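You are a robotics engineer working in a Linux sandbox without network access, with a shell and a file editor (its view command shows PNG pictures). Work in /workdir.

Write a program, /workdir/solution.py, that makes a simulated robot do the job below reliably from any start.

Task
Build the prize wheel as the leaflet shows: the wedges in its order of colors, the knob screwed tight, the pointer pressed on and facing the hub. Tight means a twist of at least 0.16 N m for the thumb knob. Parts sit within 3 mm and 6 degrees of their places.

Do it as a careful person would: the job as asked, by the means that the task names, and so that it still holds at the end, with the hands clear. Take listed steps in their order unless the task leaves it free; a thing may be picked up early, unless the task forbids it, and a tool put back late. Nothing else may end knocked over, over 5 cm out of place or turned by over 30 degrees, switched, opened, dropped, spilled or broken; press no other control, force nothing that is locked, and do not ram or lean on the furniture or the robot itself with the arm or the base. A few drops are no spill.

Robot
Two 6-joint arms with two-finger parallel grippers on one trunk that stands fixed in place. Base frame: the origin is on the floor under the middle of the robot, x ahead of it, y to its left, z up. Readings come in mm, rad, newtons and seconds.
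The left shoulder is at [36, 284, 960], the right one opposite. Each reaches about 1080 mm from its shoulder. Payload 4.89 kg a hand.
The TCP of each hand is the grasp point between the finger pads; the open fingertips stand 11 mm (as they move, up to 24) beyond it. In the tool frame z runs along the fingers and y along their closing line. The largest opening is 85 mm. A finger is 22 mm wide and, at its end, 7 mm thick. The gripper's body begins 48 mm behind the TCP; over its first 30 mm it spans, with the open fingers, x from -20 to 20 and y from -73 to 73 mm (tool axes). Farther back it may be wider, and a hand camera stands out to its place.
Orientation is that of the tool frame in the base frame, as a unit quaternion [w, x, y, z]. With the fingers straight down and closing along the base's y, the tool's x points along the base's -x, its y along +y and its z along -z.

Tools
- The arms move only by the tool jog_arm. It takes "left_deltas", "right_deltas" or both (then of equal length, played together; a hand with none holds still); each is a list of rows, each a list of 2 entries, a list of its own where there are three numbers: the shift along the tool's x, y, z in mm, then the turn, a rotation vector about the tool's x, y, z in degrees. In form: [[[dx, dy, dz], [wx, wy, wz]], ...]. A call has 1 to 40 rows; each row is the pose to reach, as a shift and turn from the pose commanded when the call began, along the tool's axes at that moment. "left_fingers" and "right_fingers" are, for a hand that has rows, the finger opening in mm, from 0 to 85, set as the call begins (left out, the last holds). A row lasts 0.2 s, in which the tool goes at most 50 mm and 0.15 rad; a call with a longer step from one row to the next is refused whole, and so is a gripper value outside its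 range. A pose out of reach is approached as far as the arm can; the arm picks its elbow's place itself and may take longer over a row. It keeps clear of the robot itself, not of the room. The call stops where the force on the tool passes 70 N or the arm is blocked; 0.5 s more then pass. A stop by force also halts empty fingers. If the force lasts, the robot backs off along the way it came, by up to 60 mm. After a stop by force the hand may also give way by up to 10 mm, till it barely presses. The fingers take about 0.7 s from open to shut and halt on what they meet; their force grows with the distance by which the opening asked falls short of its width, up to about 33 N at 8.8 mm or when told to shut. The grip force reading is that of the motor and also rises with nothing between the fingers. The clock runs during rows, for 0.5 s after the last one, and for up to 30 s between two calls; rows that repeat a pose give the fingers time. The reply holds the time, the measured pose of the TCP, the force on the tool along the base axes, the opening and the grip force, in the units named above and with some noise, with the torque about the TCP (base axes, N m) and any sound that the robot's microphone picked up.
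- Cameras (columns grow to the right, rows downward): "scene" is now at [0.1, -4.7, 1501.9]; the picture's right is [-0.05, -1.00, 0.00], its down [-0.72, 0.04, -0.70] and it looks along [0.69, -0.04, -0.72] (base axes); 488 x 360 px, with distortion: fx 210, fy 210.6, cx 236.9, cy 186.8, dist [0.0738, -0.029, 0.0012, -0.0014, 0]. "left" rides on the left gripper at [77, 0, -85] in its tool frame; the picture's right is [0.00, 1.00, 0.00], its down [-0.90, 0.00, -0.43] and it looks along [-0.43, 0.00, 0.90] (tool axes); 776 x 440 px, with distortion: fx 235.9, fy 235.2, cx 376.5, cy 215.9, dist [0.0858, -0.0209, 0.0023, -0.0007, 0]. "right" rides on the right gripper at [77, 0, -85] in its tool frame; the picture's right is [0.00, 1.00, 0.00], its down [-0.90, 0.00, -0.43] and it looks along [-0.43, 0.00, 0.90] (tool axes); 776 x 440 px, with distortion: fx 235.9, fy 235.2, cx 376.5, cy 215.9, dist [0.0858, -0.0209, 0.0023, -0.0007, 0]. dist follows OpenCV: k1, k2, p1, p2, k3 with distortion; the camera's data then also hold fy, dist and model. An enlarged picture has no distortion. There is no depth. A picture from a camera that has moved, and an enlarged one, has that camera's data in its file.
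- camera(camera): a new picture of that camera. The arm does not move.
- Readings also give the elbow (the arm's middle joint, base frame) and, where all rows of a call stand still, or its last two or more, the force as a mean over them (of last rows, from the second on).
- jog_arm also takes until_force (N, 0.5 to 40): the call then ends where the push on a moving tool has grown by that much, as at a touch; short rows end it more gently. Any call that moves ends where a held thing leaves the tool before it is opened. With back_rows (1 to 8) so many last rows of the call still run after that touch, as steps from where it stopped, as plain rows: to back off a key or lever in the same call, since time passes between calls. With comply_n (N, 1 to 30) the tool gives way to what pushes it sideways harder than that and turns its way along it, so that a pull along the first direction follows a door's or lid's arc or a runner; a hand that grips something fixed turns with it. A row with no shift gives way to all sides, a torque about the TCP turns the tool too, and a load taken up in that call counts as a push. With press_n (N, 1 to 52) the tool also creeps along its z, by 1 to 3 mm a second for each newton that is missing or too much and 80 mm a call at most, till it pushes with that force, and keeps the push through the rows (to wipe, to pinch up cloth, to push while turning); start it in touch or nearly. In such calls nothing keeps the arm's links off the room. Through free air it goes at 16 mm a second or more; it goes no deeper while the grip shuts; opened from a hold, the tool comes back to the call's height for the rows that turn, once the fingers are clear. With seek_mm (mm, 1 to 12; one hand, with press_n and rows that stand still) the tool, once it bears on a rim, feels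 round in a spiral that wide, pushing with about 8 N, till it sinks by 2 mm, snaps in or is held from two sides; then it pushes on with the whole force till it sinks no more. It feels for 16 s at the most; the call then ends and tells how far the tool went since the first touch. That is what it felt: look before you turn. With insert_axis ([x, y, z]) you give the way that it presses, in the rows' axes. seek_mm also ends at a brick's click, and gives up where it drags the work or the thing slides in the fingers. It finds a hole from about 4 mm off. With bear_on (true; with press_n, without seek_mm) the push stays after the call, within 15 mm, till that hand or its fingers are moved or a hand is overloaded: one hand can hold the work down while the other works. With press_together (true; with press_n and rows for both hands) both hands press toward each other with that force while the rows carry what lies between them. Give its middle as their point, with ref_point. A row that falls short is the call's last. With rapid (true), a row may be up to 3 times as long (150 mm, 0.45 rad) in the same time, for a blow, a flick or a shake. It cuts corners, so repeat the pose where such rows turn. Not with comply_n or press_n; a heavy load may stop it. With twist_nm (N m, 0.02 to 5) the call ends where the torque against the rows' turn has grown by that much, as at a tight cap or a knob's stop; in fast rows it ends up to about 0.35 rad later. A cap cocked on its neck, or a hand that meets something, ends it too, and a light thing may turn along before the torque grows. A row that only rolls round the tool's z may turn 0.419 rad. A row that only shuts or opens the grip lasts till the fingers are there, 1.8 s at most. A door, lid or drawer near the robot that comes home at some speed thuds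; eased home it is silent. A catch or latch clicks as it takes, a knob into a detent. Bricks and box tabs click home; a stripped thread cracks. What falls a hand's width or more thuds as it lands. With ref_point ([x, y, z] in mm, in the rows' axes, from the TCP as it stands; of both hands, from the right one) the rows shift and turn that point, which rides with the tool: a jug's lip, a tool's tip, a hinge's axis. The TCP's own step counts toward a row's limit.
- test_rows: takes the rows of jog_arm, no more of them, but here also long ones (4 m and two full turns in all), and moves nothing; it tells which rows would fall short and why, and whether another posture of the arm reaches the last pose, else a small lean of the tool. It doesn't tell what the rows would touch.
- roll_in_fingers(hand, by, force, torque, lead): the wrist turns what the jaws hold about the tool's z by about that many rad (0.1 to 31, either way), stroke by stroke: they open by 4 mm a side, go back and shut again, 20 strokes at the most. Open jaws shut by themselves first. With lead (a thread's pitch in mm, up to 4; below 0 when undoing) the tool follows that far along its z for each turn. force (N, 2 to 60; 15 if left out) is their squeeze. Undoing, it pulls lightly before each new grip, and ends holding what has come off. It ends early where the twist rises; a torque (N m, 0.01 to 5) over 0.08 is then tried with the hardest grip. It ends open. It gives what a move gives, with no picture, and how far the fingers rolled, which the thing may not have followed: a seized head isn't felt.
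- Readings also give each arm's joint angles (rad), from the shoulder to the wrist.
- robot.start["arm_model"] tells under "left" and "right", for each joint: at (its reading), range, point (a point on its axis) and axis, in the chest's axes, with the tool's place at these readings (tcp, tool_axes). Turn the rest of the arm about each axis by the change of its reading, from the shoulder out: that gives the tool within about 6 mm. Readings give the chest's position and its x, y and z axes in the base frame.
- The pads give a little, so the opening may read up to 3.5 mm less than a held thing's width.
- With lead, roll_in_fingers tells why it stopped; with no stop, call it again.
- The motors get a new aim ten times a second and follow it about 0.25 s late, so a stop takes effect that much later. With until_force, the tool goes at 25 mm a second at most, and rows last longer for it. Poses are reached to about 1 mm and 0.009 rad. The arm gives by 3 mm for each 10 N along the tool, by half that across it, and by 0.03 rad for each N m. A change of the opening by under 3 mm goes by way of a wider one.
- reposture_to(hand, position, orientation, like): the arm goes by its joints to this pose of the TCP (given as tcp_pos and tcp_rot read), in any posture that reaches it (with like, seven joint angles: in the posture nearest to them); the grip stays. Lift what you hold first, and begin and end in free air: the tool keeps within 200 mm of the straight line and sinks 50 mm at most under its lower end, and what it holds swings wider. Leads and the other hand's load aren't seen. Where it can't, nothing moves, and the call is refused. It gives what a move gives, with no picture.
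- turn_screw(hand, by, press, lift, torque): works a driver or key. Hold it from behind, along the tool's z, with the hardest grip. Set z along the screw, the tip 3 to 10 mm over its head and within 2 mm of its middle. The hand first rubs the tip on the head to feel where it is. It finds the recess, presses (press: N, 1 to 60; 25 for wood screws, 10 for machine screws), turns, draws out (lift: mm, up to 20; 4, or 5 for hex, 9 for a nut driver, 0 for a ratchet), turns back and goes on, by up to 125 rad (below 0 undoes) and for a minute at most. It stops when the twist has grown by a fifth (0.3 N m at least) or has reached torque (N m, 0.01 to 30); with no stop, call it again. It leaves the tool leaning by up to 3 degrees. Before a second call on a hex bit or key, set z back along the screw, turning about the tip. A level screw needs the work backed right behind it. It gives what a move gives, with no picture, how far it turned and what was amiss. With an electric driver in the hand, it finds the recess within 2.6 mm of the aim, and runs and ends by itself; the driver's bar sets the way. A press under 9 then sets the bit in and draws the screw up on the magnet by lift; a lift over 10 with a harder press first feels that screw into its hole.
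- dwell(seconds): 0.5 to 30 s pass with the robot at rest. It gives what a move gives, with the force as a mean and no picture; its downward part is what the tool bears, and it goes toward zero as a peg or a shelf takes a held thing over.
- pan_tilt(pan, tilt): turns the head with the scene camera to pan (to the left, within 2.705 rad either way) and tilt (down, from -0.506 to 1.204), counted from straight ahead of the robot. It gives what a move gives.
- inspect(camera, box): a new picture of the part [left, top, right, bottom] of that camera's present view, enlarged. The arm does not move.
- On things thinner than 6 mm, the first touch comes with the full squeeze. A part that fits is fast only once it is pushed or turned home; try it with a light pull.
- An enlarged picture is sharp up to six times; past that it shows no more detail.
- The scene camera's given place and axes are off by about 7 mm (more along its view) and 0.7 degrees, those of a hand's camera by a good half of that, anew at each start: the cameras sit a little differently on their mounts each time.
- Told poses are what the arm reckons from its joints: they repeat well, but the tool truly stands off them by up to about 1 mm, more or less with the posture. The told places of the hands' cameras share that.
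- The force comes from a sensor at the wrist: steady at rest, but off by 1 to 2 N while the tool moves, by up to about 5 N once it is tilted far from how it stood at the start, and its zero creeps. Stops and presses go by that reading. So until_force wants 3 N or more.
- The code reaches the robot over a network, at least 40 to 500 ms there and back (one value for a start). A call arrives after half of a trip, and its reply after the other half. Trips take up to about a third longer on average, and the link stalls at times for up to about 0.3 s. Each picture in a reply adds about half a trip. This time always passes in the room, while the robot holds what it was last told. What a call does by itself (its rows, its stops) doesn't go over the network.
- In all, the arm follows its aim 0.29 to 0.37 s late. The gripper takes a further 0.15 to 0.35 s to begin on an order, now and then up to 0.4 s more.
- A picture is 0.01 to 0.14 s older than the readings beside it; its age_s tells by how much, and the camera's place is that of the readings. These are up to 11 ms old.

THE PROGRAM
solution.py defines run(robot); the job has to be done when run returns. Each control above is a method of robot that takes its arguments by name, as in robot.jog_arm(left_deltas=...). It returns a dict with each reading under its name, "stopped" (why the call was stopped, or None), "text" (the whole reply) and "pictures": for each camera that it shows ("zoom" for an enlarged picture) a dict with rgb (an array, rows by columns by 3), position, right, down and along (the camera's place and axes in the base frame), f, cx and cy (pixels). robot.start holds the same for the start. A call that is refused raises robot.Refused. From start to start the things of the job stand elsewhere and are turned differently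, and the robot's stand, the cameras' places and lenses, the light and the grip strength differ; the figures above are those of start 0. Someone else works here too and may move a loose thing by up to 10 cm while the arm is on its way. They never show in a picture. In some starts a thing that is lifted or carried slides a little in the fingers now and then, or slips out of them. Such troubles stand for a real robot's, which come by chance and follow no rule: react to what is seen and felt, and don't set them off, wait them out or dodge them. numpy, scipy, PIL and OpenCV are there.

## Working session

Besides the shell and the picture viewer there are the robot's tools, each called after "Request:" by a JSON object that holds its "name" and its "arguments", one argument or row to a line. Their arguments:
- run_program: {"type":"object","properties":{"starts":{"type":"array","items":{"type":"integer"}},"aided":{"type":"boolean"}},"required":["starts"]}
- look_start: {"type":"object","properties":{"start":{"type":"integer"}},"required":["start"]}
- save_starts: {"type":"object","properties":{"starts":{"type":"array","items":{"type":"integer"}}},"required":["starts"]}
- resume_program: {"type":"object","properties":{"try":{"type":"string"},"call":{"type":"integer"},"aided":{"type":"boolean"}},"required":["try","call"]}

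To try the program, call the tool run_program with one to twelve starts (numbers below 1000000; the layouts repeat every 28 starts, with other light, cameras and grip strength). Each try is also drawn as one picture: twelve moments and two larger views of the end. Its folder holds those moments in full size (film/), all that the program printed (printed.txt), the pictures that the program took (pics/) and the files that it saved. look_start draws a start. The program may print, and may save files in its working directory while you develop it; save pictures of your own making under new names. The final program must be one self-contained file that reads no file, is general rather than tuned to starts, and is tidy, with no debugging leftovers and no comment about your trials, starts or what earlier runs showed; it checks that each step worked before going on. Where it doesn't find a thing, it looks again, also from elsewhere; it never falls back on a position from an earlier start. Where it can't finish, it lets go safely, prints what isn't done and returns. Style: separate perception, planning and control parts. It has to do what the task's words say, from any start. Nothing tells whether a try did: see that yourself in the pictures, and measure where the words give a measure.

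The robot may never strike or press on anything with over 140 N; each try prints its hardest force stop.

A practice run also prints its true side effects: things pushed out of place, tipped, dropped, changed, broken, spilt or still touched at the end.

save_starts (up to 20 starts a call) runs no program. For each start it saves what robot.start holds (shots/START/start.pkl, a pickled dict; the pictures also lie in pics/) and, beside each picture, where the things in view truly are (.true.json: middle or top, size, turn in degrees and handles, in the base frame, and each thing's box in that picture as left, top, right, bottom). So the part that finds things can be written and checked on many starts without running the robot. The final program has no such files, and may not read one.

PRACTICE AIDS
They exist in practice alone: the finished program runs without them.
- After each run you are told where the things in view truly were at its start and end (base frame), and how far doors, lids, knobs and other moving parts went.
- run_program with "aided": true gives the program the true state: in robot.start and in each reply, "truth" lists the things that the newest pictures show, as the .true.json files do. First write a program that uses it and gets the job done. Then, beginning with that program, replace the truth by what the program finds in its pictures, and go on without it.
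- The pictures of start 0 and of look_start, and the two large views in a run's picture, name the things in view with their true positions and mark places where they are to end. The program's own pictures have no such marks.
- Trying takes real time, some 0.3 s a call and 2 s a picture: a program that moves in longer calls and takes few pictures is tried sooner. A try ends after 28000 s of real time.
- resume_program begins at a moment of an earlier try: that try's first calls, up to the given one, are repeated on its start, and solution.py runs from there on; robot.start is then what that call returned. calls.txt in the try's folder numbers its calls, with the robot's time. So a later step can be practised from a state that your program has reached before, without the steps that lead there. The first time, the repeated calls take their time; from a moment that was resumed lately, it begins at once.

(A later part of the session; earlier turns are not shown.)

```bash
cd /workdir && cat src/30_view.py
```

```text
# ======================================================================
# Perception
# ======================================================================

PIXEL_CENTRE = 0.5


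def sample(image, pixels):
    """Bilinear samples of an image at a two-dimensional array of pixels."""
    if pixels.size == 0:
        return np.zeros(pixels.shape[:2] + image.shape[2:], np.float32)
    return cv2.remap(image, pixels.astype(np.float32), None, cv2.INTER_LINEAR,
                     borderMode=cv2.BORDER_REPLICATE)


def gradients(image, blur):
    smooth = cv2.GaussianBlur(image, (0, 0), blur)
    return (cv2.Sobel(smooth, cv2.CV_32F, 1, 0, scale=1 / 8),
            cv2.Sobel(smooth, cv2.CV_32F, 0, 1, scale=1 / 8))


def told_pose(picture):
    axes = np.column_stack([picture[key] for key in ("right", "down", "along")])
    return pose(picture["position"], Rotation.from_matrix(axes).as_matrix())


class Lens:
    """Maps points in a camera's own frame to pixels."""

    def __init__(self, picture):
        self.focal = np.array([picture["f"], picture.get("fy", picture["f"])])
        self.centre = np.array([picture["cx"], picture["cy"]]) - PIXEL_CENTRE
        self.dist = picture.get("dist", np.zeros(5))
        self.size = np.array(picture["rgb"].shape[1::-1])

    def project(self, points):
        flat = points[..., :2] / np.maximum(points[..., 2:], 1e-3)
        x, y = np.moveaxis(flat, -1, 0)
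        k1, k2, p1, p2, k3 = self.dist
        r2 = np.minimum(x * x + y * y, 1.1 * norm(self.size / 2 / self.focal) ** 2)
        radial = 1 + r2 * (k1 + r2 * (k2 + r2 * k3))
        u, v = np.clip(x, -3, 3), np.clip(y, -3, 3)
        bent = np.stack([x * radial + 2 * p1 * u * v + p2 * (r2 + 2 * u * u),
                         y * radial + 2 * p2 * u * v + p1 * (r2 + 2 * v * v)], axis=-1)
        return bent * self.focal + self.centre

    def covers(self, pixels, margin=2):
        return ((pixels > margin) & (pixels < self.size - 1 - margin)).all(axis=-1)


class View:
    """A picture with its camera.

    mount corrects the told pose and balance the colours; screens are solids in the way.
    """

    def __init__(self, picture, mount=np.eye(4), balance=np.ones(3)):
        self.lens, self.told = Lens(picture), told_pose(picture)
        self.mount, self.balance, self.screens = mount, balance, []
        self.image = np.asarray(picture["rgb"], np.float32)
        self.slopes = gradients(self.image, 0.8)
        self.grain = max(float(np.median(norm(self.slopes[0], axis=2))), 0.3)

    @property
    def pose(self):
        return self.told @ self.mount

    @property
    def eye(self):
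        return self.pose[:3, 3]

    def behind(self, solids):
        view = copy.copy(self)
        view.screens = self.screens + solids
        return view

    def project(self, points, mount=None):
        camera = self.pose if mount is None else self.told @ mount
        return self.lens.project(apply(inv(camera), points))

    def shows(self, points):
        shown = self.lens.covers(self.project(points))
        for planes in self.screens:
            shown &= ~crosses(points, self.eye, planes)
        return shown

    def colours(self, points):
        """The colours at those of the points that show."""
        return sample(self.image, self.project(points)[None])[0][self.shows(points)] * self.balance

    def edges_across(self, pixels, along, span, count):
        """The offsets and strengths (0 to 1) of the best edges that run beside each of the pixels."""
        normals = along[:, ::-1] * [1, -1]
        offsets = np.arange(-np.ceil(span) - 1, np.ceil(span) + 2)
        line = pixels[:, None] + offsets[:, None] * normals[:, None]
        slope_x, slope_y = (sum(sample(slope, line + k * along[:, None]) for k in (-2, 0, 2)) / 3
                            for slope in self.slopes)
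        across, lengthwise = (norm(slope_x * way[:, None, :1] + slope_y * way[:, None, 1:], axis=2)
                              for way in (normals, along))
        before, middle, after = across[:, :-2], across[:, 1:-1], across[:, 2:]
        peaks = middle * ((middle >= before) & (middle > after) & (middle > 2 * lengthwise[:, 1:-1]))
        offsets = offsets[1:-1] + (after - before) / np.maximum(4 * middle - 2 * (before + after), 1e-6)
        best = np.argsort(-peaks, axis=1)[:, :count]
        offsets, peaks = (np.take_along_axis(array, best, 1) for array in (offsets, peaks))
        return np.float32(offsets), np.float32(peaks ** 1.5 / (peaks ** 1.5 + (2 * self.grain) ** 1.5))


class Matches:
    """The edge points of a shape that show at a pose, with the picture's edges within reach mm."""

    def __init__(self, view, shape, place, reach):
        eye = apply(inv(place), view.eye)
        points, tangents, weights = shape.seen_from(eye, [planes @ place for planes in view.screens])
        inside = view.lens.covers(view.project(apply(place, points)), 4)
        self.view, self.points = view, points[inside]
        self.weights = weights[inside] / max(weights[inside].sum(), len(shape.points) / 8)
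        self.pixels = view.project(apply(place, self.points))
        along = unit(view.project(apply(place, self.points + 0.1 * tangents[inside])) - self.pixels)
        self.normals = along[:, ::-1] * [1, -1]
        px_per_mm = view.lens.focal[0] / norm(eye)
        self.tolerance = np.hypot(0.7, 0.3 * px_per_mm)
        self.span = max(reach * px_per_mm, 3 * self.tolerance)
        self.offsets, self.strengths = view.edges_across(self.pixels, along, self.span, 3 + int(reach / 2))

    def shifts(self, place, mount=None):
        """How far the points move across their edges, in pixels, for another pose or mount."""
        pixels = self.view.project(apply(place, self.points), mount)
        return ((pixels - self.pixels) * self.normals).sum(1)

    def pair(self, shifts, tolerance):
        """For shifted points: the way to the edge that suits each best, and its share of support."""
        misses = self.offsets - np.float32(shifts)[..., None]
        agreement = self.strengths * np.exp(-0.5 * (misses / np.float32(tolerance)) ** 2)
        best = agreement.argmax(-1)[..., None]
        misses, agreement = (np.take_along_axis(array, best, -1)[..., 0] for array in (misses, agreement))
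        return misses, agreement * self.weights

    def support(self, shifts):
        """The share of the shape's edges that the picture confirms."""
        return self.pair(shifts, self.tolerance)[1].sum(-1)


EVIDENCE = 60       # what full support weighs against a pose's distance from the guess
SCATTER = np.vstack([np.zeros(6), np.random.default_rng(0).normal(size=(149, 6))])


@dataclass(eq=False)
class Sighting:
    view: View
    place: np.ndarray
    support: float
    clarity: float = 1.0

    @property
    def merit(self):
        return self.support * self.clarity

    def slid(self, point, z):
        """The place, slid along the line of sight till one of its points is at that height."""
        return shift(*along_sight(self.view.eye, point, z) - point) @ self.place

    def standing_at(self, z, kind):
        """The upright pose at that height which looks most like the place."""
        middle = kind.plan.points.mean(0)
        point = apply(self.slid(apply(self.place, middle), z + middle[2]), middle)
        return upright(*point, yaw_of(self.place)) @ shift(*-middle)


def fit(view, shape, guess, spread, tries=len(SCATTER)):
    """The pose near the guess at which the shape's edges meet those in the view best.

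    spread tells how far the guess may be off, along and about the shape's own axes.
    """
    def place_for(values):
        return guess @ motion(values * spread)

    def climb(starts, reach):
        """From each start up to the nearest peak; gives the distinct peaks, the best first."""
        matches, values = Matches(view, shape, place_for(starts[0]), reach), starts
        slope = 100 * np.array([matches.shifts(place_for(starts[0] + step)) for step in np.eye(6) / 100])
        for tolerance in np.geomspace(matches.span / 5, matches.tolerance / 2, 7).clip(matches.tolerance):
            misses, shares = matches.pair((values - starts[0]) @ slope, tolerance)
            pull = shares * EVIDENCE / tolerance ** 2
            stiffness = (pull[:, None] * slope) @ slope.T + np.eye(6)
            values = values + np.linalg.solve(stiffness, ((pull * misses) @ slope.T - values)[..., None])[..., 0]
        shifts = (values - starts[0]) @ slope
        supports, peaks = matches.support(shifts), []
        scores = supports - (values ** 2).sum(1) / (2 * EVIDENCE)
        for k in np.argsort(-scores):
            if all(np.abs(shifts[k] - shifts[other]) @ matches.weights > tolerance for other in peaks[:4]):
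                peaks.append(k)
        return [(scores[k], supports[k], values[k]) for k in peaks[:4]]

    def polish(peak):
        return climb(peak[2][None], 1.5)[0]

    reach = 2 + 2 * max(spread[:2])
    rough = climb(SCATTER[:tries], reach)[0][2]
    peaks = climb(rough + SCATTER[:tries] / 2, 0.7 * reach)
    _, support, values = max(map(polish, peaks[:1 + tries // 40]), key=lambda peak: peak[0])
    return Sighting(view, place_for(values), support)
```

```bash
cd /workdir && cat src/40_find.py
```

```text
def flatten(view, plane, cells, cell):
    """A grid of so many cells each way on a plane, the view laid onto it, and what the view covers."""
    steps = cell * np.arange(-cells, cells + 1)
    grid = apply(plane, np.stack(np.meshgrid(steps, steps, [0]), axis=-1)[:, :, 0])
    pixels = view.project(grid)
    px_per_cell = cell * view.lens.focal[0] / norm(plane[:3, 3] - view.eye)
    smooth = cv2.GaussianBlur(view.image, (0, 0), max(0.3, 0.4 * px_per_cell))
    return grid, sample(smooth, pixels), view.lens.covers(pixels)


class EdgeField:
    """A view's edges on a plane, for finding outlines of some radius within reach of its middle.

    The edges' angles are doubled, so that it doesn't matter which side of an edge is brighter.
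    """

    def __init__(self, view, plane, reach, radius, cell):
        self.plane, self.cell, self.size = plane, cell, int(radius / cell) + 2
        grid, flat, covered = flatten(view, plane, int(reach / cell) + self.size, cell)
        dx, dy = gradients(flat, 0.8)
        xx, yy, xy = (dx * dx).sum(2), (dy * dy).sum(2), (dx * dy).sum(2)
        floor = (1.5 + 0.02 * cv2.blur(flat.mean(2), (15, 15))) ** 2
        field = np.dstack([xx - yy, 2 * xy]) * (covered / (xx + yy + floor))[..., None]
        self.field = cv2.GaussianBlur(field.astype(np.float32), (0, 0), 0.6)
        self.spots = grid[self.size:, self.size:]

    def hits(self, points, tangents, period, count):
        """The poses on the plane where an outline shows best, each with its clarity."""
        best = best_yaw = -1.0
        for yaw in np.arange(0, period or 1, np.clip(240 / (self.size * self.cell), 2, 9)):
            column, row, _ = np.round(apply(turn(z=yaw), points).T / self.cell).astype(int)
            pattern = np.zeros((2 * self.size + 1, 2 * self.size + 1, 2), np.float32)
            np.add.at(pattern, (row + self.size, column + self.size),
                      -direction(2 * (bearing(tangents.T) + yaw)) / len(points))
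            score = cv2.matchTemplate(self.field, pattern, cv2.TM_CCORR)
            best_yaw, best = np.where(score > best, yaw, best_yaw), np.maximum(score, best)
        return [(pose(self.spots[at], self.plane[:3, :3]) @ turn(z=best_yaw[at]), float(best[at]))
                for at in peaks_of(best, count, max(self.size // 2, 8), 0.2)]


def peaks_of(scores, count, spacing, least):
    """The rows and columns of the highest scores that lie apart."""
    scores, peaks = scores.copy(), []
    while len(peaks) < count and scores.max() > least:
        row, column = divmod(int(scores.argmax()), scores.shape[1])
        peaks.append((row, column))
        cv2.circle(scores, (column, row), spacing, least, -1)
    return peaks


def level_hits(view, kind, centre, reach, count, z=TABLE_Z):
    """Upright poses within reach of the centre where a kind's plan shows, each with its clarity."""
    cell = float(np.clip(kind.radius / 40, 1.0, 1.6 if kind is DISC else 3.0))
    points, tangents, top = kind.plan.points, kind.plan.edges[:, 3:6], kind.plan.points[0, 2]
    field = EdgeField(view, shift(*centre, z + top), reach, kind.radius, cell)
    hits = [(raised(place, -top), clarity)
            for place, clarity in field.hits(points, tangents, kind.period, count)]
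    return [(right_way_round(view, place) if kind is STAND else place, clarity)
            for place, clarity in hits if view.shows(apply(place, points)).mean() > 0.5]


def right_way_round(view, place):
    """The stand's board looks the same both ways; its axle and post do not."""
    contrast = cv2.dilate(norm(np.dstack(view.slopes), axis=2), np.ones((5, 5)))
    fittings = STAND.shape.points[STAND.shape.points[:, 2] > BOARD_TOP + 1]
    return max(STAND.lookalikes(place),
               key=lambda way: sample(contrast, view.project(apply(way, fittings))[None]).mean())


# How a paint may look on a top face and on a side: its range of brightness, and the most glare.
LIGHTINGS = (((0.45, 1.7), 250), ((0.3, 1.3), 50))
ANY_LIGHTING = ((0.25, 1.5), 100)


def dimmed(colours):
    """Over-bright colours brought down to 255, with their hue kept."""
    return colours * 255 / np.maximum(colours.max(-1, keepdims=True), 255)


@functools.cache
def looks_of(paint, gains, glare):
    gain, haze = np.meshgrid(np.linspace(*gains, 20), np.arange(0, glare + 1, 12))
    looks = ((gain.reshape(-1, 1) * paint) ** 1.5 + haze.reshape(-1, 1) ** 1.5) ** (1 / 1.5)
    return KDTree(dimmed(looks))


def paint_miss(colours, paint, gains, glare):
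    """How far colours lie from the nearest look of a paint."""
    return looks_of(paint, gains, glare).query(dimmed(colours))[0]


def colour_doubt(view, part, place):
    """How unlike the part's paint the view is at that place, and how much more like a rival's."""
    faces = [view.colours(apply(place, points)) for points in part.kind.faces]
    paints = [part.colour, *(WEDGE_COLOURS.values() if part.kind is WEDGE else ())]
    misses = [[paint_miss(np.median(colours, axis=0), paint, *lighting) for paint in paints]
              for colours, lighting in zip(faces, LIGHTINGS) if len(colours)]
    if not misses:
        return 1.0 if faces else 0.1
    misses = np.mean(misses, axis=0)
    return misses[0] / 150 + (misses[0] - misses.min()) / 30


class PaintField:
    """Where a part's paint shows round a point, on a plane that faces the camera.

    A cell is 1 for the paint and -1 for another colour. It is 0 where it is hidden, and where
    the paint may be that of a known thing or of the room.
    """
    CELLS = 16      # in the part's size

    def __init__(self, view, bench, part, point, cells):
        self.kind, self.eye, self.cell = part.kind, view.eye, part.kind.size / self.CELLS
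        self.plane = pose(point, Rotation.align_vectors(view.eye - point, UP)[0].as_matrix())
        self.grid, flat, _ = flatten(view, self.plane, cells, self.cell)
        others = bench.all_but(part)
        paints = {part.colour, TABLE_COLOUR, BOARD_COLOUR, *(thing.colour for thing in others)} - {None}
        misses = {paint: paint_miss(flat * view.balance, paint, *ANY_LIGHTING) for paint in paints}
        painted = misses[part.colour] < np.minimum(np.min(list(misses.values()), axis=0) + 5, 45)
        alike = [thing for thing in others if thing is bench.leaflet or thing.colour
                 and paint_miss(np.array(thing.colour), part.colour, (0.6, 1.3), 0) < 25]
        ground = along_sight(view.eye, self.grid, TABLE_Z)
        excused = shadow_of(solids_of(alike), self.grid, view.eye) | (bench.inset(ground) < 0)
        excused = cv2.dilate(np.uint8(excused), np.ones((3, 3))) > 0
        nearer = (self.grid - part.kind.size * unit(self.grid - view.eye)).reshape(-1, 3)
        self.values = np.float32(np.where(painted, ~excused, -1) * view.shows(nearer).reshape(painted.shape))

    def spots(self, count):
        """Points on the sight lines to the largest patches of the paint."""
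        share = cv2.GaussianBlur(self.values.clip(0), (0, 0), self.CELLS / 2, borderType=cv2.BORDER_CONSTANT)
        return [self.grid[at] for at in peaks_of(share, count, 2 * self.CELLS, 0.15)]

    def agreement(self, place):
        """How well the paint fills the part's silhouette at a place without spilling over; at most 1."""
        inside = shadow_of(self.kind.shape.moved(place).solids, self.grid, self.eye)
        rim = cv2.dilate(np.uint8(inside), np.ones((7, 7))) > inside
        return self.values[inside].mean() - self.values[rim].clip(0).mean()

    def hits(self):
        """For each attitude of the part, the pose whose silhouette suits best, with its score."""
        half, centre = self.CELLS + 2, len(self.grid) // 2
        window = self.grid[centre - half:centre + half + 1, centre - half:centre + half + 1]
        attitudes = [turn(x=tilt) @ turn(z=spin) @ shift(*-self.kind.middle) for tilt in range(0, 181, 12)
                     for spin in np.arange(0, self.kind.period or 1, 12 / np.sin(np.radians(tilt)).clip(0.01))]
        masks = np.float32([shadow_of(self.kind.shape.moved(self.plane @ attitude).solids, window, self.eye)
                            for attitude in attitudes])
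        yaws, scores = range(0, 360, 10), []
        for yaw in yaws:
            turned = cv2.warpAffine(self.values, cv2.getRotationMatrix2D((centre, centre), yaw, 1), None)
            scores.append(np.tensordot(sliding_window_view(turned, window.shape[:2]), masks, ((2, 3), (1, 2))))
        for attitude, score in zip(attitudes, np.moveaxis(scores, -1, 0)):
            k, row, column = np.unravel_index(score.argmax(), score.shape)
            offset = self.cell * (np.array([column, row]) + half - centre)
            yield self.plane @ turn(z=yaws[k]) @ shift(*offset) @ attitude, score.max()


def paint_spots(view, bench, part, near, count=2):
    """Points on the sight lines to the largest patches of a part's paint, in a view of a point."""
    span = norm(view.eye - near) * norm(view.lens.size / 2 / view.lens.focal)
    cells = int(min(span, 400) * PaintField.CELLS / part.kind.size)
    return PaintField(view, bench, part, near, cells).spots(count)


def tumbled_guesses(view, bench, part):
    """Distinct poses of any tilt at which the part's silhouette suits a patch of its paint."""
    steepest = 181 if part.kind.pinches else 50
    for spot in paint_spots(view, bench, part, part.centre):
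        for height in (13, 35, 60):
            point = along_sight(view.eye, spot, TABLE_Z + height)
            hits, taken = PaintField(view, bench, part, point, 26).hits(), []
            for place, _ in sorted(hits, key=lambda hit: -hit[1]):
                turns = [norm(step_of(inv(part.kind.twin(other, place)) @ place)[3:]) for other in taken]
                if tilt_of(place) < steepest and min(turns, default=180) > 30:
                    taken.append(place)
                if len(taken) == 4:
                    break
            yield from taken


def colour_balance(view, centre, radius):
    """The gains that give the table on a ring around a point its known colour."""
    ring = np.vstack([circle(radius + extra) + centre for extra in (0, 10, 20)])
    return TABLE_COLOUR / np.median(view.colours(at_height(ring, TABLE_Z)), axis=0)


def search(view, kind, centre, reach, count):
    """Sightings of things of one kind that stand on the table near a point."""
    return [replace(fit(view, kind.shape, place, kind.spread(3, 3, 8, 1, 1, 3), 1 + int(kind.radius // 2)),
                    clarity=clarity)
            for place, clarity in level_hits(view, kind, centre, reach, count)]


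def doubt(sighting, part):
    """Below zero where the sighting may well be of the part."""
    return colour_doubt(sighting.view, part, sighting.place) + 0.1 - sighting.merit


def assign(parts, sightings):
    """Pairs parts of one kind with their sightings; parts without one are left out."""
    def middle(sighting):
        return apply(sighting.standing_at(TABLE_Z, kind), kind.plan.points.mean(0))

    kind, distinct = parts[0].kind, []
    for sighting in sorted(sightings, key=lambda sighting: -sighting.merit):
        if all(norm(middle(sighting) - middle(other)) > 35 for other in distinct):
            distinct.append(sighting)
    doubts = np.array([[min(doubt(sighting, part), 0) for sighting in distinct] for part in parts])
    return {parts[row]: distinct[column] for row, column in zip(*linear_sum_assignment(doubts))
            if doubts[row, column] < 0}


def find_parts(bench, patches, parts):
    """Sightings of the parts that lie on the table, in views that come with their middles."""
    found = {}
    for kind in dict.fromkeys(part.kind for part in parts):
        alike = [part for part in parts if part.kind is kind]
        count = {STAND: 1, DISC: 1, WEDGE: 10}.get(kind, 4)
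        found |= assign(alike, [sighting for view, centre in patches
                                for sighting in search(view, kind, centre, 330, count)
                                if bench.inset(sighting.place[:2, 3]) > 10])
    return found


def measure(view, kind, guess, levels):
    """A sighting near the guess: upright on one of the levels, unless the view speaks against it."""
    free = fit(view, kind.shape, guess, kind.spread(3, 3, 5, 2.5, 2.5, 3))
    resting = [fit(view, kind.shape, free.standing_at(z, kind), kind.spread(1.5, 1.5, 0.4, 0.2, 0.2, 2))
               for z in levels if abs(z - free.place[2, 3]) < 8]
    return max(resting + [free], key=lambda sighting: sighting.support - 0.08 * (sighting is free))


def measure_held(view, kind, tool, hold):
    """A sighting of a held part. It can slide along the pads and turn between them, but not tip them."""
    grasp = inv(hold)
    pads = upright(*grasp[:3, 3], bearing(grasp[:2, 1]) - 90)
    seen = fit(view, kind.shape.moved(inv(pads)), tool @ hold @ pads, kind.spread(2.5, 0.7, 3, 0.6, 4, 3))
    return replace(seen, place=seen.place @ inv(pads))


def recognise(view, bench, part, reach, lost=False):
    """The best sighting of a part near its last place, or None. A lost part may lie any way."""
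    kind, levels = part.kind, bench.levels(part)

    @functools.cache
    def misgiving(sighting):
        place = sighting.place
        total = doubt(sighting, part) + max(TABLE_Z - 6 - kind.foot(place)[2], 0) / 30
        if kind.mark:
            mark = Matches(view, kind.mark, place, 1)
            total += 4 * max(mark.weights.sum() / 3 - mark.support(0), 0)
        if lost:
            agreement = PaintField(view, bench, part, apply(place, kind.middle), 22).agreement(place)
            total += 0.15 + (0.6 - agreement) * (0.3 if tilt_of(place) < 45 else 0.8)
        return total

    def level_guesses():
        heights = [part.place[2, 3], *TABLE_Z + np.arange(0, 75 * lost, 9)]
        hits = [hit for z in heights for hit in level_hits(view, kind, part.place[:2, 3], reach, 6, z)]
        hits.sort(key=lambda hit: colour_doubt(view, part, hit[0]) - hit[1])
        return [place for place, _ in hits[:2 + len(heights)]]

    def tilted_guesses():
        return [fit(view, kind.shape, place, kind.spread(4, 4, 4, 6, 6, 6)).place
                for place in tumbled_guesses(view, bench, part)]

    best = measure(view, kind, part.place, levels)
    for guesses in (level_guesses, tilted_guesses)[:1 + lost]:
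        if misgiving(best) > (-0.7 if lost else -0.55):
            best = min([best] + [measure(view, kind, guess, levels) for guess in guesses()], key=misgiving)
    if best.support < 0.55 or misgiving(best) > -0.3:
        return None
    if tilt_of(best.place) > 10 and kind.foot(best.place)[2] < TABLE_Z + 6:
        best.place = best.slid(kind.foot(best.place), TABLE_Z)
    return replace(best, place=kind.twin(best.place, part.place), clarity=misgiving(best))


def recognise_group(view, group, z):
    """A sighting of the first of several things that move as one. It stands at that height."""
    base, shape = group[0], shape_of(group, group[0].place)

    def surprise(place):
        change = place @ inv(base.place)
        return (sum(colour_doubt(view, thing, change @ thing.place) for thing in group[1:])
                + abs(yaw_of(change)) / 100)

    def fit_near(place):
        guess = min(base.kind.lookalikes(place), key=surprise)
        return fit(view, shape, guess, base.kind.spread(3, 3, 0.5, 0.2, 0.2, 2.5))

    best = fit_near(upright(*base.place[:2, 3], z, yaw_of(base.place)))
    if best.support < 0.75:
        for place, _ in level_hits(view, base.kind, base.place[:2, 3], 110, 1, z):
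            other = fit_near(place)
            best = other if other.support > best.support + 0.15 else best
    return best


def calibrate(sightings, known=()):
    """A camera's mount from (part, sighting) pairs, given that the parts lie on the table.

    Gives the mount, the parts' places and how far the worst sighting is at odds with them,
    in multiples of an edge's tolerance. Known parts stay put.
    """
    parts = list(dict.fromkeys(part for part, _ in sightings))
    spread = np.r_[4, 4, 8, 0.5, 0.5, 0.5, np.repeat([0.1 if p in known else 100 for p in parts], 3)]
    pairings = []
    for part, seen in sightings:
        matches = Matches(seen.view, part.kind.shape, part.kind.twin(seen.place, part.place), 1)
        pairings.append((part, matches, *matches.pair(0, matches.tolerance)))

    def unpack(values):
        return motion(values[:6]), {
            part: upright(*part.place[:2, 3] + step[:2], TABLE_Z, yaw_of(part.place) + step[2])
            for part, step in zip(parts, values[6:].reshape(-1, 3))}

    def misfits(values):
        mount, places = unpack(values)
        return [(matches.shifts(places[part], mount) - misses) * np.sqrt(shares) / matches.tolerance
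                for part, matches, misses, shares in pairings]

    values = least_squares(lambda values: np.concatenate([*misfits(values), values / spread / 5]),
                           np.zeros(len(spread)), max_nfev=20).x
    return *unpack(values), max(norm(misfit) for misfit, (part, _) in zip(misfits(values), sightings)
                                if part in (known or parts))


def find_table(view, near):
    """The middle of the table, near a point; or None."""
    rim = loop(rectangle(*TABLE_SIZE), 0, spacing=10)
    field = EdgeField(view, shift(*near, TABLE_Z), 300, TABLE_SIZE.max() / 2, 5)
    hits = field.hits(rim.points, rim.edges[:, 3:6], 0, 1)
    return hits[0][0][:2, 3] if hits else None


def find_leaflet(view, stand):
    """The pose of the white sheet behind the stand, or None."""
    pale = cv2.GaussianBlur((view.image * view.balance).min(2).astype(np.float32), (0, 0), 1.5)
    border = loop(rectangle(*SHEET_SIZE), 0, spacing=50).moved(SHEET).edges
    feet = np.array(list(itertools.product(range(80, 400, 7), range(-220, 221, 7)))) + stand[:2, 3]
    options = []
    for yaw in range(-30, 31, 3):
        inside, outside = (
            sample(pale, view.project(at_height(feet, TABLE_Z)[:, None]
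                                      + apply(turn(z=yaw), border[:, :3] + out * border[:, 6:9])))
            for out in (-4, 5))
        contrast = np.tanh((inside - outside) / 60).mean(1)
        options.append((contrast.max(), *feet[contrast.argmax()], TABLE_Z, yaw))
    contrast, *best = max(options)
    return upright(*best) if contrast > 0.3 else None


def read_leaflet(view, place, wedges):
    """The bearing of each wedge in the leaflet's view from above, with the pointer at 0; or None."""
    across, up = (np.arange(-size / 2, size / 2, 1.5) for size in SHEET_SIZE)
    grid = np.stack(np.meshgrid(across, up, [0.0]), axis=-1)[:, :, 0]
    page = sample(view.image, view.project(apply(place @ SHEET, grid)))
    page *= 245 / np.percentile(page, 75, axis=(0, 1))
    misses = np.minimum([paint_miss(page, wedge.colour, (0.65, 1.15), 40) for wedge in wedges], 100)
    options = []
    for radius in (11, 14, 18):     # of the ring of samples, in the page's cells
        by_sector = np.zeros((8, *misses.shape), np.float32)
        for k, side, scale in itertools.product(range(8), (-10, 0, 10), (0.85, 1.15)):
            right, above = np.round(radius * scale * direction(SECTOR * k + side)).astype(int)
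            by_sector[k] += np.roll(misses, (-above, -right), axis=(1, 2)) / 6
        total = by_sector.min(0).sum(0)
        row, column = np.unravel_index(total.argmin(), total.shape)
        options.append((total.min(), by_sector[:, :, row, column].copy()))
    table = min(options, key=lambda option: option[0])[1]
    sectors, colours = linear_sum_assignment(table)
    if table[sectors, colours].max() > 45 or (table.argmin(1) != colours).sum() > 1:
        return None
    return {wedges[colour]: SECTOR * sector for sector, colour in zip(sectors, colours)}
```

```bash
cd /workdir && cat src/60_plan.py
```

```text
# ======================================================================
# Planning
# ======================================================================

SIDES = {"left": 1, "right": -1}
ARM_BASE = np.array([60.0, 420.0, 960.0])
ARM_SPAN, WRIST_OFFSET, WRIST_LINK, HAND_LENGTH = 812.0, 134.0, 100.0, 242.0
ROLL_LIMIT = 172.0
CEILING = TABLE_Z + 140     # an arm must be able to lift its tool so high over any grasp
LEANS = np.arange(-50, 46, 5)
STOPOVER_COST = 50
STRIDE, CARRY_STRIDE, CLIMB = 40.0, 20.0, 28.0      # mm in one row


class Setback(Exception):
    """A step did not work out."""


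def base_of(side):
    return ARM_BASE * [1, SIDES[side], 1]


def tool_pose(position, heading=0.0, lean=0.0):
    """Fingers down with the camera behind them, then tipped so that they point ahead by lean."""
    return shift(*position) @ turn(z=heading) @ turn(y=180 - lean)


def rest_pose(side):
    return tool_pose([380, 380 * SIDES[side], 1170])


def fingertip(gap):
    """How far the fingertips stand beyond the TCP at this opening."""
    return np.sqrt(57.15 ** 2 - (gap / 2 - 5.4) ** 2) - 32.85


def posture(side, tools):
    """For tool poses: the forearm's end, the stretch that is to spare and the last joint's angle."""
    along = tools[..., :3, 2]
    wrist = tools[..., :3, 3] - HAND_LENGTH * along - base_of(side)
    swing = np.arcsin(WRIST_OFFSET / np.maximum(norm(wrist[..., :2], axis=-1), WRIST_OFFSET))
    pan = np.arctan2(wrist[..., 1], wrist[..., 0]) + SIDES[side] * swing
    across = np.stack([-np.sin(pan), np.cos(pan), np.zeros_like(pan)], axis=-1)
    link = unit(np.cross(along, across))
    forearm = wrist - WRIST_LINK * link + SIDES[side] * WRIST_OFFSET * across
    ahead = -tools[..., :3, 0]
    roll = np.arctan2((np.cross(link, ahead) * along).sum(-1), (link * ahead).sum(-1))
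    return base_of(side) + forearm, ARM_SPAN - norm(forearm, axis=-1), np.degrees(roll)


def within_reach(bench, side, tools, margin=0.0):
    """For tool poses: whether the arm gets there, with its links off the wall and the table."""
    forearm, spare, roll = posture(side, tools)
    leeways = [spare, ROLL_LIMIT - np.abs(roll)]
    if bench.table is not None:
        leeways += [bench.left_edge - np.maximum(forearm[..., 1] + 10, tools[..., 1, 3] + 40),
                    np.maximum(forearm[..., 2] - TABLE_Z - 110, -bench.inset(forearm) - 80)]
    return np.min(leeways, axis=0) > margin


def hand_balls(gap):
    """Balls (x, y, z, radius) in the tool frame that cover a hand opened by this much."""
    tip = fingertip(gap)
    finger = [[x, gap / 2 + 4, tip - back, 4] for x in (-7, 0, 7) for back in (4, 10)]
    finger += [[x, gap / 2 + 8, tip - back, 8] for x in (-4, 4) for back in (20, 30)]
    finger += [[0, gap / 2 + 16, tip - 46, 15], [0, gap / 2 + 16, tip - 64, 19], [0, 45, -68, 22]]
    body = [[0, 0, -100, 42], [0, 0, -150, 48], [0, 0, -230, 65],
            [50, 0, -112, 26], [84, 0, -100, 34]]
    return np.vstack([finger, np.multiply(finger, [1, -1, 1, 1]), body])


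def hand_solids(gap, tool):
    """The parts of a hand that stand in its camera's view."""
    half, tip = gap / 2, fingertip(gap)
    finger = np.array([[0, -40], [18, -40], [14, -17], [9, 0], [0, 0]]) + [half, tip]
    links = np.array([[3, -80], [72, -72], [half + 24, tip - 42], [half + 3, tip - 38]])
    jaw = (solid(finger, -12, 12) + solid(links, -20, 20)).moved(turn(y=90) @ turn(z=90))
    palm = solid(rectangle(74, 60), -120, -68)
    return (jaw + jaw.moved(turn(z=180)) + palm).moved(tool).solids


def load_balls(kind, hold):
    """Points in the tool frame, as balls, that cover a held part."""
    points = np.vstack([kind.corners * [scale, scale, 1] for scale in (1, 0.6, 0.2)])
    return np.c_[apply(hold, points), np.ones(len(points))]


def keeps_clear(tools, balls, things, margin):
    """For tool poses: whether the balls miss the table and the things, with a margin to their sides."""
    centres = np.einsum("nij,kj->nki", tools[:, :3, :3], balls[:, :3]) + tools[:, None, :3, 3]
    radii = np.broadcast_to(balls[:, 3], centres.shape[:2])
    touch = centres[..., 2] < TABLE_Z + radii - 1.5
    for thing in things:
        corners, extra = thing.corners, (radii + margin)[..., None]
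        near = ((centres > corners.min(0) - extra) & (centres < corners.max(0) + extra)).all(-1)
        for planes in thing.solids:
            walls = margin * (np.abs(planes[:, 2]) < 0.9)
            outside = (centres[near] @ planes[:, :3].T + planes[:, 3] - walls).max(1)
            touch[near] |= outside < radii[near]
    return ~touch.any(1)


def opening_for(width):
    return min(width + 16, 85)


def hover_for(kind):
    """How far over a grasp the hand stops to look."""
    return kind.height - kind.tip_height + 25


@functools.cache
def grasps_of(kind):
    """Tool poses in the part's frame, by lean and heading."""
    def grasp(lean, heading):
        angle = np.radians(lean)
        pad_height = kind.tip_height + 10 * np.cos(angle) + 11 * abs(np.sin(angle))
        return tool_pose([0, 0, pad_height], heading, lean) @ shift(z=10 - fingertip(kind.width))

    return np.array([[grasp(lean, heading) for heading in kind.grips] for lean in LEANS])


def rescue_grasps(rescue):
    """Shallow grasps from all round in the part's frame, each with a cost for being off centre."""
    for heading, lean, aside in itertools.product(rescue.grips, range(-180, 180, 5), (-6, 0, 6)):
        offset = shift(x=aside, z=5 - fingertip(rescue.width))
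        yield tool_pose(rescue.point, heading, lean) @ offset, 4 * abs(aside)


def grasp_costs(bench, part, tools, width):
    """For each arm: how awkward it is to grip the part with the tool in each of these poses."""
    lifted = tools.copy()
    lifted[..., 2, 3] = CEILING
    able = {side: within_reach(bench, side, tools, 5) & within_reach(bench, side, lifted, 5)
            & (tools[..., 2, 2] < -0.15) for side in SIDES}
    lean = np.degrees(np.arccos(-tools[..., 2, 2].clip(-1, 1)))
    grazing_view = np.degrees(np.arcsin(-tools[..., 2, 0].clip(-1, 1))) - 20
    common = lean / 2 + 2.5 * (lean - 50).clip(0) + 2 * grazing_view.clip(0)
    either = able["left"] | able["right"]
    balls = np.vstack([hand_balls(width), hand_balls(opening_for(width))])
    for margin, penalty in ((14, 4), (7, 12), (2, np.inf)):
        clear = keeps_clear(tools[either], balls, bench.all_but(part), margin)
        common[either] += np.where(clear, 0, penalty)
    costs = {}
    for side in SIDES:
        _, spare, roll = posture(side, lifted)
        cost = common + np.abs(roll) / 60 + (25 - spare).clip(0) / 5
        costs[side] = np.where(able[side], cost, np.inf)
    return costs


def costs_at(bench, part, place):
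    """The costs of the usual grasps of the part at a place, by arm, lean and heading."""
    costs = grasp_costs(bench, part, place @ grasps_of(part.kind), part.kind.width)
    return np.array(list(costs.values()))


@dataclass
class Move:
    """One arm carries a part to a goal in one grasp."""
    side: str
    grasp: np.ndarray
    width: float
    goal: np.ndarray = None
    cost: float = 0.0


def cheapest(moves, complaint):
    best = min(moves, key=lambda move: move.cost, default=None)
    if best is None or not np.isfinite(best.cost):
        raise Setback(complaint)
    return best


def best_move(kind, pick_costs, goal, goal_costs):
    """The cheapest grasp that serves at both ends; the goal may turn by the part's symmetry."""
    grips = np.array(kind.grips)
    twist = grips - grips[:, None]
    alike = np.abs(wrap(twist, kind.period or 1)) < 0.1
    total = np.where(alike, pick_costs[..., None] + goal_costs[..., None, :], np.inf)
    arm, lean, pick, put = np.unravel_index(total.argmin(), total.shape)
    return Move(list(SIDES)[arm], grasps_of(kind)[lean, pick], kind.width,
                goal @ turn(z=twist[pick, put]), total.min())


def stopovers(bench, part, count):
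    """Poses on the table, within easy reach, where the part has room whichever way it is turned."""
    room = max(part.kind.radius + 12, opening_for(part.kind.width) / 2 + 25)
    spots = bench.grid(15, part.kind.radius / 2 + 70)
    for thing in bench.all_but(part):
        outline = cv2.convexHull(np.float32(thing.corners[:, :2]))
        spots = spots[[cv2.pointPolygonTest(outline, spot, True) < -room for spot in spots]]
    handy, stops = [bench.table[0] - TABLE_SIZE[0] / 2, part.place[1, 3] / 3], []
    while len(spots) and len(stops) < count:
        stops.append(spots[norm(spots - handy, axis=1).argmin()])
        spots = spots[norm(spots - stops[-1], axis=1) > 70]
    return np.array([upright(*spot, TABLE_Z, yaw) for spot in stops for yaw in range(0, 360, 30)])


def plan_move(bench, part):
    """The move to the part's seat or, where no grasp does well for that, to a stopover."""
    kind, seat = part.kind, bench.seat(part)
    pick_costs, seat_costs = (costs_at(bench, part, place) for place in (part.place, seat))
    if kind is WEDGE:      # a hand that faces the hub hides the wheel from its camera
        seat_costs += (np.abs(WEDGE.grips) / 50) ** 4
    moves = []
    if tilt_of(part.place) < 50:
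        moves.append(best_move(kind, pick_costs, seat, seat_costs))
        for stop in stopovers(bench, part, 6) if moves[0].cost > STOPOVER_COST else ():
            stop_costs = costs_at(bench, part, stop)
            moves.append(best_move(kind, pick_costs, stop, stop_costs))
            moves[-1].cost += STOPOVER_COST + best_move(kind, stop_costs, seat, seat_costs).cost
    if kind.rescue and not any(np.isfinite(move.cost) for move in moves):
        moves = rescue_moves(bench, part)
    return cheapest(moves, "no grasp gets it to its seat")


def rescue_moves(bench, part):
    """Moves that bring a toppled part nearer to standing."""
    width, stops = part.kind.rescue.width, stopovers(bench, part, 6)
    grasps, extras = map(np.array, zip(*rescue_grasps(part.kind.rescue)))
    tools = part.place @ grasps
    extras = np.where(keeps_clear(tools, hand_balls(width + 6), [part], 0), extras, np.inf)
    return [plan_landing(bench, part, Move(side, grasp, width, cost=cost), stops)
            for side, costs in grasp_costs(bench, part, tools, width).items()
            for grasp, cost in zip(grasps, costs + extras) if np.isfinite(cost)]


def plan_landing(bench, part, move, stops):
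    """The move with a goal on one of the stops, as upright as its grasp allows.

    A part that has to lie is turned with its top to the robot, for the next grasp.
    """
    for tilt in part.kind.rescue.stances if part.kind.rescue else (0,):
        stances = [turn(*angle * move.grasp[:3, 1]) for angle in {tilt, -tilt}]
        goals = np.vstack([stops @ raised(stance, -part.kind.foot(stance)[2]) for stance in stances])
        costs = grasp_costs(bench, part, goals @ move.grasp, move.width)[move.side]
        if np.isfinite(costs).any():
            break
    costs += 10 * tilt + 100 * goals[:, 0, 2] + norm(goals - part.place, axis=(1, 2)) / 20
    return replace(move, goal=goals[costs.argmin()], cost=move.cost + costs.min())


def plan_stroke(bench, knob):
    """The grasp from which an arm can turn the knob farthest clockwise."""
    strokes = []
    for side, by_lean in zip(SIDES, costs_at(bench, knob, knob.place)):
        for grasps, costs in zip(grasps_of(KNOB), by_lean):
            clockwise = np.argsort(posture(side, knob.place @ grasps)[2])
            for able, run in itertools.groupby(clockwise, np.isfinite(costs).take):
                first, *rest = run
                if able and rest:
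                    angle = SECTOR * len(rest)
                    strokes.append(Move(side, grasps[first], KNOB.width, knob.place @ turn(z=-angle),
                                        costs[rest].max() - angle / 5))
    return cheapest(strokes, "no arm can turn it")


def plan_lookout(bench, side, point, distance, swivel=0, lean=0):
    """A pose that points the hand at a point from a distance, leaning by as much more as it must."""
    point = np.minimum(point, [np.inf, bench.left_edge - 160, np.inf])
    heading, balls = bearing(point - base_of(side)), hand_balls(85)
    for back, more in itertools.product((0, 40, 80, 160), range(0, 55 - lean, 5)):
        tool = tool_pose(point, heading, lean + more) @ shift(z=-distance - back) @ turn(z=swivel)
        tools = np.array([raised(tool, height) for height in (-15, 0, 40)])
        if (within_reach(bench, side, tools, 5) & keeps_clear(tools, balls, bench.all_but(), 30)).all():
            return tool
    raise Setback("no hand can look there")


def glide(side, start, end, stride=STRIDE):
    """Tool poses from start to end, one for each row; the hand turns the way its wrist allows."""
    def coordinates(tool):
        axis = np.cross(-UP, tool[:3, 2])
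        tip = unit(axis) * np.degrees(np.arctan2(norm(axis), -tool[2, 2]))
        heading = bearing(-(turn(*-tip) @ tool)[:2, 0])
        roll = posture(side, tool)[2]
        return np.r_[tool[:3, 3], tip, wrap(heading + roll) - roll]

    first = coordinates(start)
    change = coordinates(end) - first
    rows = max(norm(change[:3]) / stride, norm(change[3:]) / np.clip(stride / 4, 5, 7), 0.1)
    pace = np.r_[0.5, np.ones(int(np.ceil(rows)) - 1), 0.5]
    return [shift(*at[:3]) @ turn(*at[3:6]) @ tool_pose([0, 0, 0], at[6])
            for at in first + np.outer(np.cumsum(pace) / pace.sum(), change)]


def helix(tool, axis, angle, stride):
    """Tool poses that follow a knob through a clockwise angle on its thread."""
    angles = np.linspace(0, angle, int(np.ceil(abs(angle) / stride)) + 1)[1:]
    return [axis @ upright(0, 0, -THREAD_PITCH * at / 360, -at) @ inv(axis) @ tool for at in angles]


def lifted_clear(tools, balls, things, margin):
    """The tool poses, each raised as far as it takes for the steps between them to be clear."""
    tools, rows = tools.copy(), np.arange(len(tools))
    heights = tools[:, 2, 3]
    while True:
        heights[:] = (heights - CLIMB * np.abs(rows - rows[:, None])).max(1)
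        steps = np.vstack([tools[:-1], (tools[:-1] + tools[1:]) / 2, tools[1:]])
        clear = keeps_clear(raised(steps, -min(margin, 12)), balls, things, margin)
        blocked = np.flatnonzero(~clear.reshape(3, -1).all(0))
        if not len(blocked):
            return tools
        floors = np.minimum(heights[blocked], heights[blocked + 1]) + 4
        for ends in (blocked, blocked + 1):
            heights[ends] = np.maximum(heights[ends], floors)


def plan_route(bench, side, start, end, balls, load=None):
    """Tool poses that lead over the things on the table to the end. A load goes slowly and low."""
    stride = CARRY_STRIDE if load else STRIDE
    for margin, retreat in itertools.product((25, 10, 2), (0, 60, 150, 300)):
        tools = [start] + glide(side, start, end, stride)
        if retreat:
            middle = tools[len(tools) // 2]
            middle = shift(*retreat * unit((base_of(side) - middle[:3, 3])[:2])) @ middle
            tools = [start] + glide(side, start, middle, stride) + glide(side, middle, end, stride)
        tools = np.array(tools)
        if load:
            tools[:, 2, 3] = min(start[2, 3], end[2, 3])
        tools = lifted_clear(tools, balls, bench.all_but(load), margin)
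        if within_reach(bench, side, tools[1:]).all():
            up, *crossing = tools
            rise = glide(side, start, up, stride) if up[2, 3] > start[2, 3] + 1 else []
            sink = glide(side, tools[-1], end, stride) if tools[-1, 2, 3] > end[2, 3] + 1 else []
            return rise + crossing + sink + [end]
    raise Setback("there is no clear way for the hand")
```

```bash
cd /workdir && cat src/70_arm.py
```

```text
# ======================================================================
# Control
# ======================================================================

TOUCH_FORCE = 5.0
PATCHES = np.array([[830, 460], [830, 0], [830, -460]])    # together all that the arms reach
PATCH_SIZE = (700, 580)
# The views that calibrate a hand's camera: step to the side, distance, swivel and lean.
VANTAGES = ((0, 150, 0, 0), (0, 70, -90, 0), (70, 60, 0, -15), (0, 70, 90, 0), (-70, 60, 0, 0), (0, 90, 0, 25))


class Eye:
    """A camera, with what has been learnt of its mount and its colours."""

    def __init__(self, robot, name, carrier=np.eye(4)):
        picture = robot.start["pictures"][name]
        self.robot, self.name, self.lens = robot, name, Lens(picture)
        self.bracket = inv(carrier) @ told_pose(picture)
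        self.mount, self.balance = np.eye(4), np.ones(3)

    def look(self, points, carrier=np.eye(4)):
        """An enlarged view that takes in the points."""
        pixels = self.lens.project(apply(inv(carrier @ self.bracket @ self.mount), points))
        low = np.clip(pixels.min(0), 0, self.lens.size * 5 // 6)
        high = np.clip(pixels.max(0), low + 20, self.lens.size)
        reply = self.robot.inspect(camera=self.name, box=[int(edge) for edge in (*low, *high)])
        return View(reply["pictures"]["zoom"], self.mount, self.balance)


class Arm:
    """One arm with its gripper and its camera."""

    def __init__(self, robot, side, bench):
        self.robot, self.side, self.bench = robot, side, bench
        self.reply = robot.start
        self.aim = self.pose    # the commanded pose, from which rows count
        self.order = None       # the commanded opening
        self.load = None        # the part in the fingers
        self.hold = None        # its pose in the tool frame
        self.width = 0.0        # its width between the pads
        self.eye = Eye(robot, side, self.pose)

    def reading(self, name):
        return np.array(self.reply[f"{self.side}_{name}"], float)

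    @property
    def pose(self):
        rotation = Rotation.from_quat(np.roll(self.reading("tcp_rot"), -1))
        return pose(self.reading("tcp_pos"), rotation.as_matrix())

    @property
    def gap(self):
        return float(self.reading("finger_gap"))

    def look(self, points):
        return self.eye.look(points, self.pose).behind(hand_solids(self.gap, self.pose))

    def jog(self, tools, gap=None, **options):
        """One call, with a row for each pose."""
        rows = [step_of(inv(self.aim) @ tool).reshape(2, 3).tolist() for tool in tools]
        if gap not in (None, self.order):
            self.order = options[f"{self.side}_fingers"] = float(gap)
        self.reply = self.robot.jog_arm(**{f"{self.side}_deltas": rows}, **options)
        error = step_of(inv(tools[-1]) @ self.pose)
        arrived = not self.reply["stopped"] and norm(error) < 2
        self.aim = tools[-1] @ motion(error * (0.25 if arrived else 1))
        if self.load:
            self.load.place = self.pose @ self.hold
            if abs(self.gap - self.width + 1) > 4:
                self.load = None
                raise Setback("the fingers don't hold it")

    def follow(self, tools, gap=None, **options):
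        """Runs through the poses. Tells whether nothing stopped it."""
        while tools:
            turns = [norm(step_of(inv(self.aim) @ tool)[3:]) for tool in tools[:40]]
            count = next((k + 1 for k, angle in enumerate(turns) if angle > 150), len(turns))
            self.jog(tools[:count], gap, **options)
            if self.reply["stopped"]:
                return False
            tools = tools[count:]
        return True

    def probe(self, end, stride=STRIDE, force=2 * TOUCH_FORCE):
        """Goes straight to the end, unless it touches something. Tells whether it got there."""
        return self.follow(glide(self.side, self.aim, end, stride) + [end], until_force=force)

    def move(self, end):
        if not self.probe(end):
            raise Setback(f"the {self.side} hand met something")

    def lower(self, end, stride=5.0, beyond=0.0, force=TOUCH_FORCE):
        """Sinks to the end, or that much beyond, unless it touches. Gives the height that is left."""
        self.follow(glide(self.side, self.aim, raised(end, -beyond), stride), until_force=force)
        return self.pose[2, 3] - end[2, 3]

    def travel(self, end, gap=None):
        """Goes to the end by a clear route."""
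        balls = np.vstack([hand_balls(self.gap), hand_balls(gap or self.gap)])
        if self.load:
            balls = np.vstack([balls, load_balls(self.load.kind, self.hold)])
        route = plan_route(self.bench, self.side, self.aim, end, balls, self.load)
        if self.follow(route, gap) and norm(step_of(inv(end) @ self.pose)) > 2:
            self.move(end)
        if norm(step_of(inv(end) @ self.pose)) > 5:
            raise Setback(f"the {self.side} arm fell short ({self.reply['stopped']})")

    def seize(self, part, width, gap=0):
        self.load, self.hold, self.width = part, inv(self.pose) @ part.place, width
        self.grip(gap)

    def twist_about(self, point):
        """The torque on the hand about the vertical through a point, in N m."""
        lever = (self.pose[:3, 3] - point) / 1000
        return (self.reading("wrist_torque") + np.cross(lever, self.reading("wrist_force")))[2]

    def grip(self, gap):
        self.jog([self.aim], gap)

    def release(self):
        self.load = None
        self.grip(opening_for(max(self.width, self.gap)))

    def feel_round(self):
        down = self.aim[:3, :3].T @ -UP
        self.jog([self.aim] * 8, press_n=8, seek_mm=3, insert_axis=down.tolist())
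        self.aim = self.pose


class Scout:
    """Keeps the bench up to date by looking."""

    def __init__(self, robot, bench):
        self.bench, self.scene = bench, Eye(robot, "scene")
        self.arms = {side: Arm(robot, side, bench) for side in SIDES}

    def park(self, but=None):
        for side, arm in self.arms.items():
            if side != but and apart(arm.pose, rest_pose(side)) > 10:
                arm.travel(rest_pose(side))

    def take_arm(self, side):
        """One arm works at a time."""
        self.park(but=side)
        return self.arms[side]

    def nearest_arm(self, point):
        return self.take_arm("left" if point[1] > 0 else "right")

    def take_stock(self):
        """Finds the kit, reads the leaflet and calibrates the three cameras."""
        bench = self.bench
        self.park()
        self.scene.balance = self.scene.balance * colour_balance(*self.patch(PATCHES[1]), 250)
        self.place_table()
        if not any(part.kind is WEDGE for part in self.survey()):
            raise Setback("the kit doesn't show")
        if bench.stand.place is None:
            self.scour(bench.stand)
        self.place_leaflet()
        self.calibrate_scene([self.calibrate_hand(side) for side in SIDES])
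        self.place_table()
        self.place_leaflet()
        self.learn_order()
        for part in bench.parts:
            if part.place is None:
                self.scour(part)
        bench.stand.fitted = True

    def patch(self, centre):
        return self.scene.look(at_height(rectangle(*PATCH_SIZE) + centre, TABLE_Z)), centre

    def survey(self, known=()):
        """Looks over the table from the head. Parts that don't show keep their last places."""
        bench, found = self.bench, {}
        self.park()
        patches = [self.patch(centre) for centre in PATCHES]
        for group in ([bench.stand], [bench.disc], bench.parts):
            screens = solids_of(thing for thing in bench.all_but() if thing.fitted or thing in found)
            found |= find_parts(bench, [(view.behind(screens), centre) for view, centre in patches],
                                [part for part in group if not (part.fitted or part in found)])
            for part in found.keys() - known:
                part.place = found[part].standing_at(TABLE_Z, part.kind)
        return found

    def place_table(self):
        view = self.scene.look(at_height(rectangle(*TABLE_SIZE + 300) + PATCHES[1], TABLE_Z))
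        self.bench.table = find_table(view, PATCHES[1])
        if self.bench.table is None:
            raise Setback("the table doesn't show")

    def place_leaflet(self):
        behind = list(itertools.product((100, 450), (-330, 330), (0, 270)))
        view = self.scene.look(self.bench.stand.place[:3, 3] + behind)
        self.bench.leaflet.place = find_leaflet(view, self.bench.stand.place)
        if self.bench.leaflet.place is None:
            raise Setback("the leaflet doesn't show")

    def learn_order(self):
        """Reads the wedges' pockets. The leaflet's steps fill them clockwise from its top left."""
        bench, place = self.bench, self.bench.leaflet.place
        page = apply(place, LEAFLET.shape.points)
        pockets = read_leaflet(self.scene.look(page), place, bench.wedges)
        if not pockets:
            arm = self.nearest_arm(place[:3, 3])
            arm.travel(plan_lookout(bench, arm.side, place[:3, 3], 240, lean=45))
            pockets = read_leaflet(arm.look(page), place, bench.wedges)
        if not pockets:
            raise Setback("the leaflet can't be read")
        bench.pockets = pockets
        bench.wedges.sort(key=lambda wedge: (3 * SECTOR - pockets[wedge]) % 360)
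        print("Leaflet, clockwise:", ", ".join(wedge.name for wedge in bench.wedges))

    def calibrate_hand(self, side):
        """Looks at a near part with clear edges from several sides. Gives that part."""
        bench, arm = self.bench, self.take_arm(side)
        model = min((part for part in bench.all_but()
                     if part.kind is DISC or part.kind is WEDGE and max(part.colour) > 100),
                    key=lambda part: norm(part.place[:3, 3] - base_of(side)))
        sightings = []
        for aside, *vantage in VANTAGES:
            centre = model.place[:3, 3]
            arm.travel(plan_lookout(bench, side, centre + [0, aside, 20], *vantage), 85)
            if not sightings:
                around = arm.look(widened(model.corners, 60))
                arm.eye.balance = arm.eye.balance * colour_balance(around, centre[:2], model.kind.radius + 10)
                self.sight(arm, model, 130)
            sightings.append((model, self.sight(arm, model, 25)))
            mount, places, misfit = calibrate(sightings)
            if misfit > 2.5:
                raise Setback(f"the {side} camera's views disagree")
            arm.eye.mount, model.place = mount, places[model]
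        return model

    def calibrate_scene(self, models):
        """Fits the head's camera to the parts that the hands' cameras have measured."""
        found = self.survey(known=models)
        if not all(model in found for model in models):
            raise Setback("a part has gone out of sight")
        mount, places, misfit = calibrate(list(found.items()), known=models)
        if misfit > 3:
            raise Setback("the cameras disagree")
        self.scene.mount = mount
        for part, place in places.items():
            part.place = place

    def sight(self, arm, part, reach=15, lost=False):
        """Finds a part anew near its last place, with a hand's camera."""
        screens = solids_of(thing for thing in self.bench.assembly if thing is not part)
        view = arm.look(widened(part.corners, reach)).behind(screens)
        lost = lost or bool(tilt_of(part.place) > 10)
        sighting = recognise(view, self.bench, part, reach, lost)
        if sighting is None:
            raise Setback(f"the {part.name} is not where it was")
        part.place = sighting.place
        return sighting

    def scour(self, part, hints=()):
        """Searches with the hands' cameras, around the hinted places and then all over."""
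        spots = [hint[:2, 3] + [ahead, 0] for ahead in (0, 60) for hint in hints if hint is not None]
        for spot in [*spots, *self.bench.grid(190, 80)]:
            arm = self.nearest_arm(spot)
            part.place = upright(*spot, TABLE_Z)
            try:
                for distance, reach in ((190, 110), (80, 35)):
                    arm.travel(plan_lookout(self.bench, arm.side, part.centre, distance), 85)
                    self.sight(arm, part, reach, lost=True)
                return
            except Setback:
                part.place = None
        raise Setback(f"the {part.name} is nowhere to be seen")

    def look_over(self):
        """Measures the stand and the wheel from above. Gives the arm that did."""
        bench = self.bench
        arm = self.nearest_arm(bench.stand.place[:3, 3])
        arm.travel(plan_lookout(bench, arm.side, bench.stand.place[:3, 3], 150), 85)
        self.sight_work(arm, bench.collar, 100)
        if bench.wheel:
            self.sight_work(arm, bench.cover)
        return arm

    def sight_load(self, arm):
        """Measures how the part now sits in the fingers."""
        part = arm.load
        view = arm.look(widened(part.corners, 6))
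        sighting = measure_held(view, part.kind, arm.pose, arm.hold)
        if sighting.support < 0.5:
            raise Setback("it has shifted too far in the fingers")
        part.place, arm.hold = sighting.place, inv(arm.pose) @ sighting.place

    def sight_work(self, arm, part, reach=6):
        """Measures the wheel, or the stand, that the part is to go on."""
        bench = self.bench
        on_wheel = part.kind in (WEDGE, COVER, KNOB)
        group = bench.wheel if on_wheel else [bench.stand]
        others = [thing for thing in bench.all_but(*group) if thing in (*bench.assembly, part)]
        view = arm.look(widened(group[0].corners, reach)).behind(solids_of(others))
        sighting = recognise_group(view, group, TABLE_Z + on_wheel * SEATS[DISC][2, 3])
        if sighting.support < 0.45:
            raise Setback("the stand or the wheel has moved")
        (bench.move_wheel if on_wheel else bench.move_stand)(sighting.place)
```

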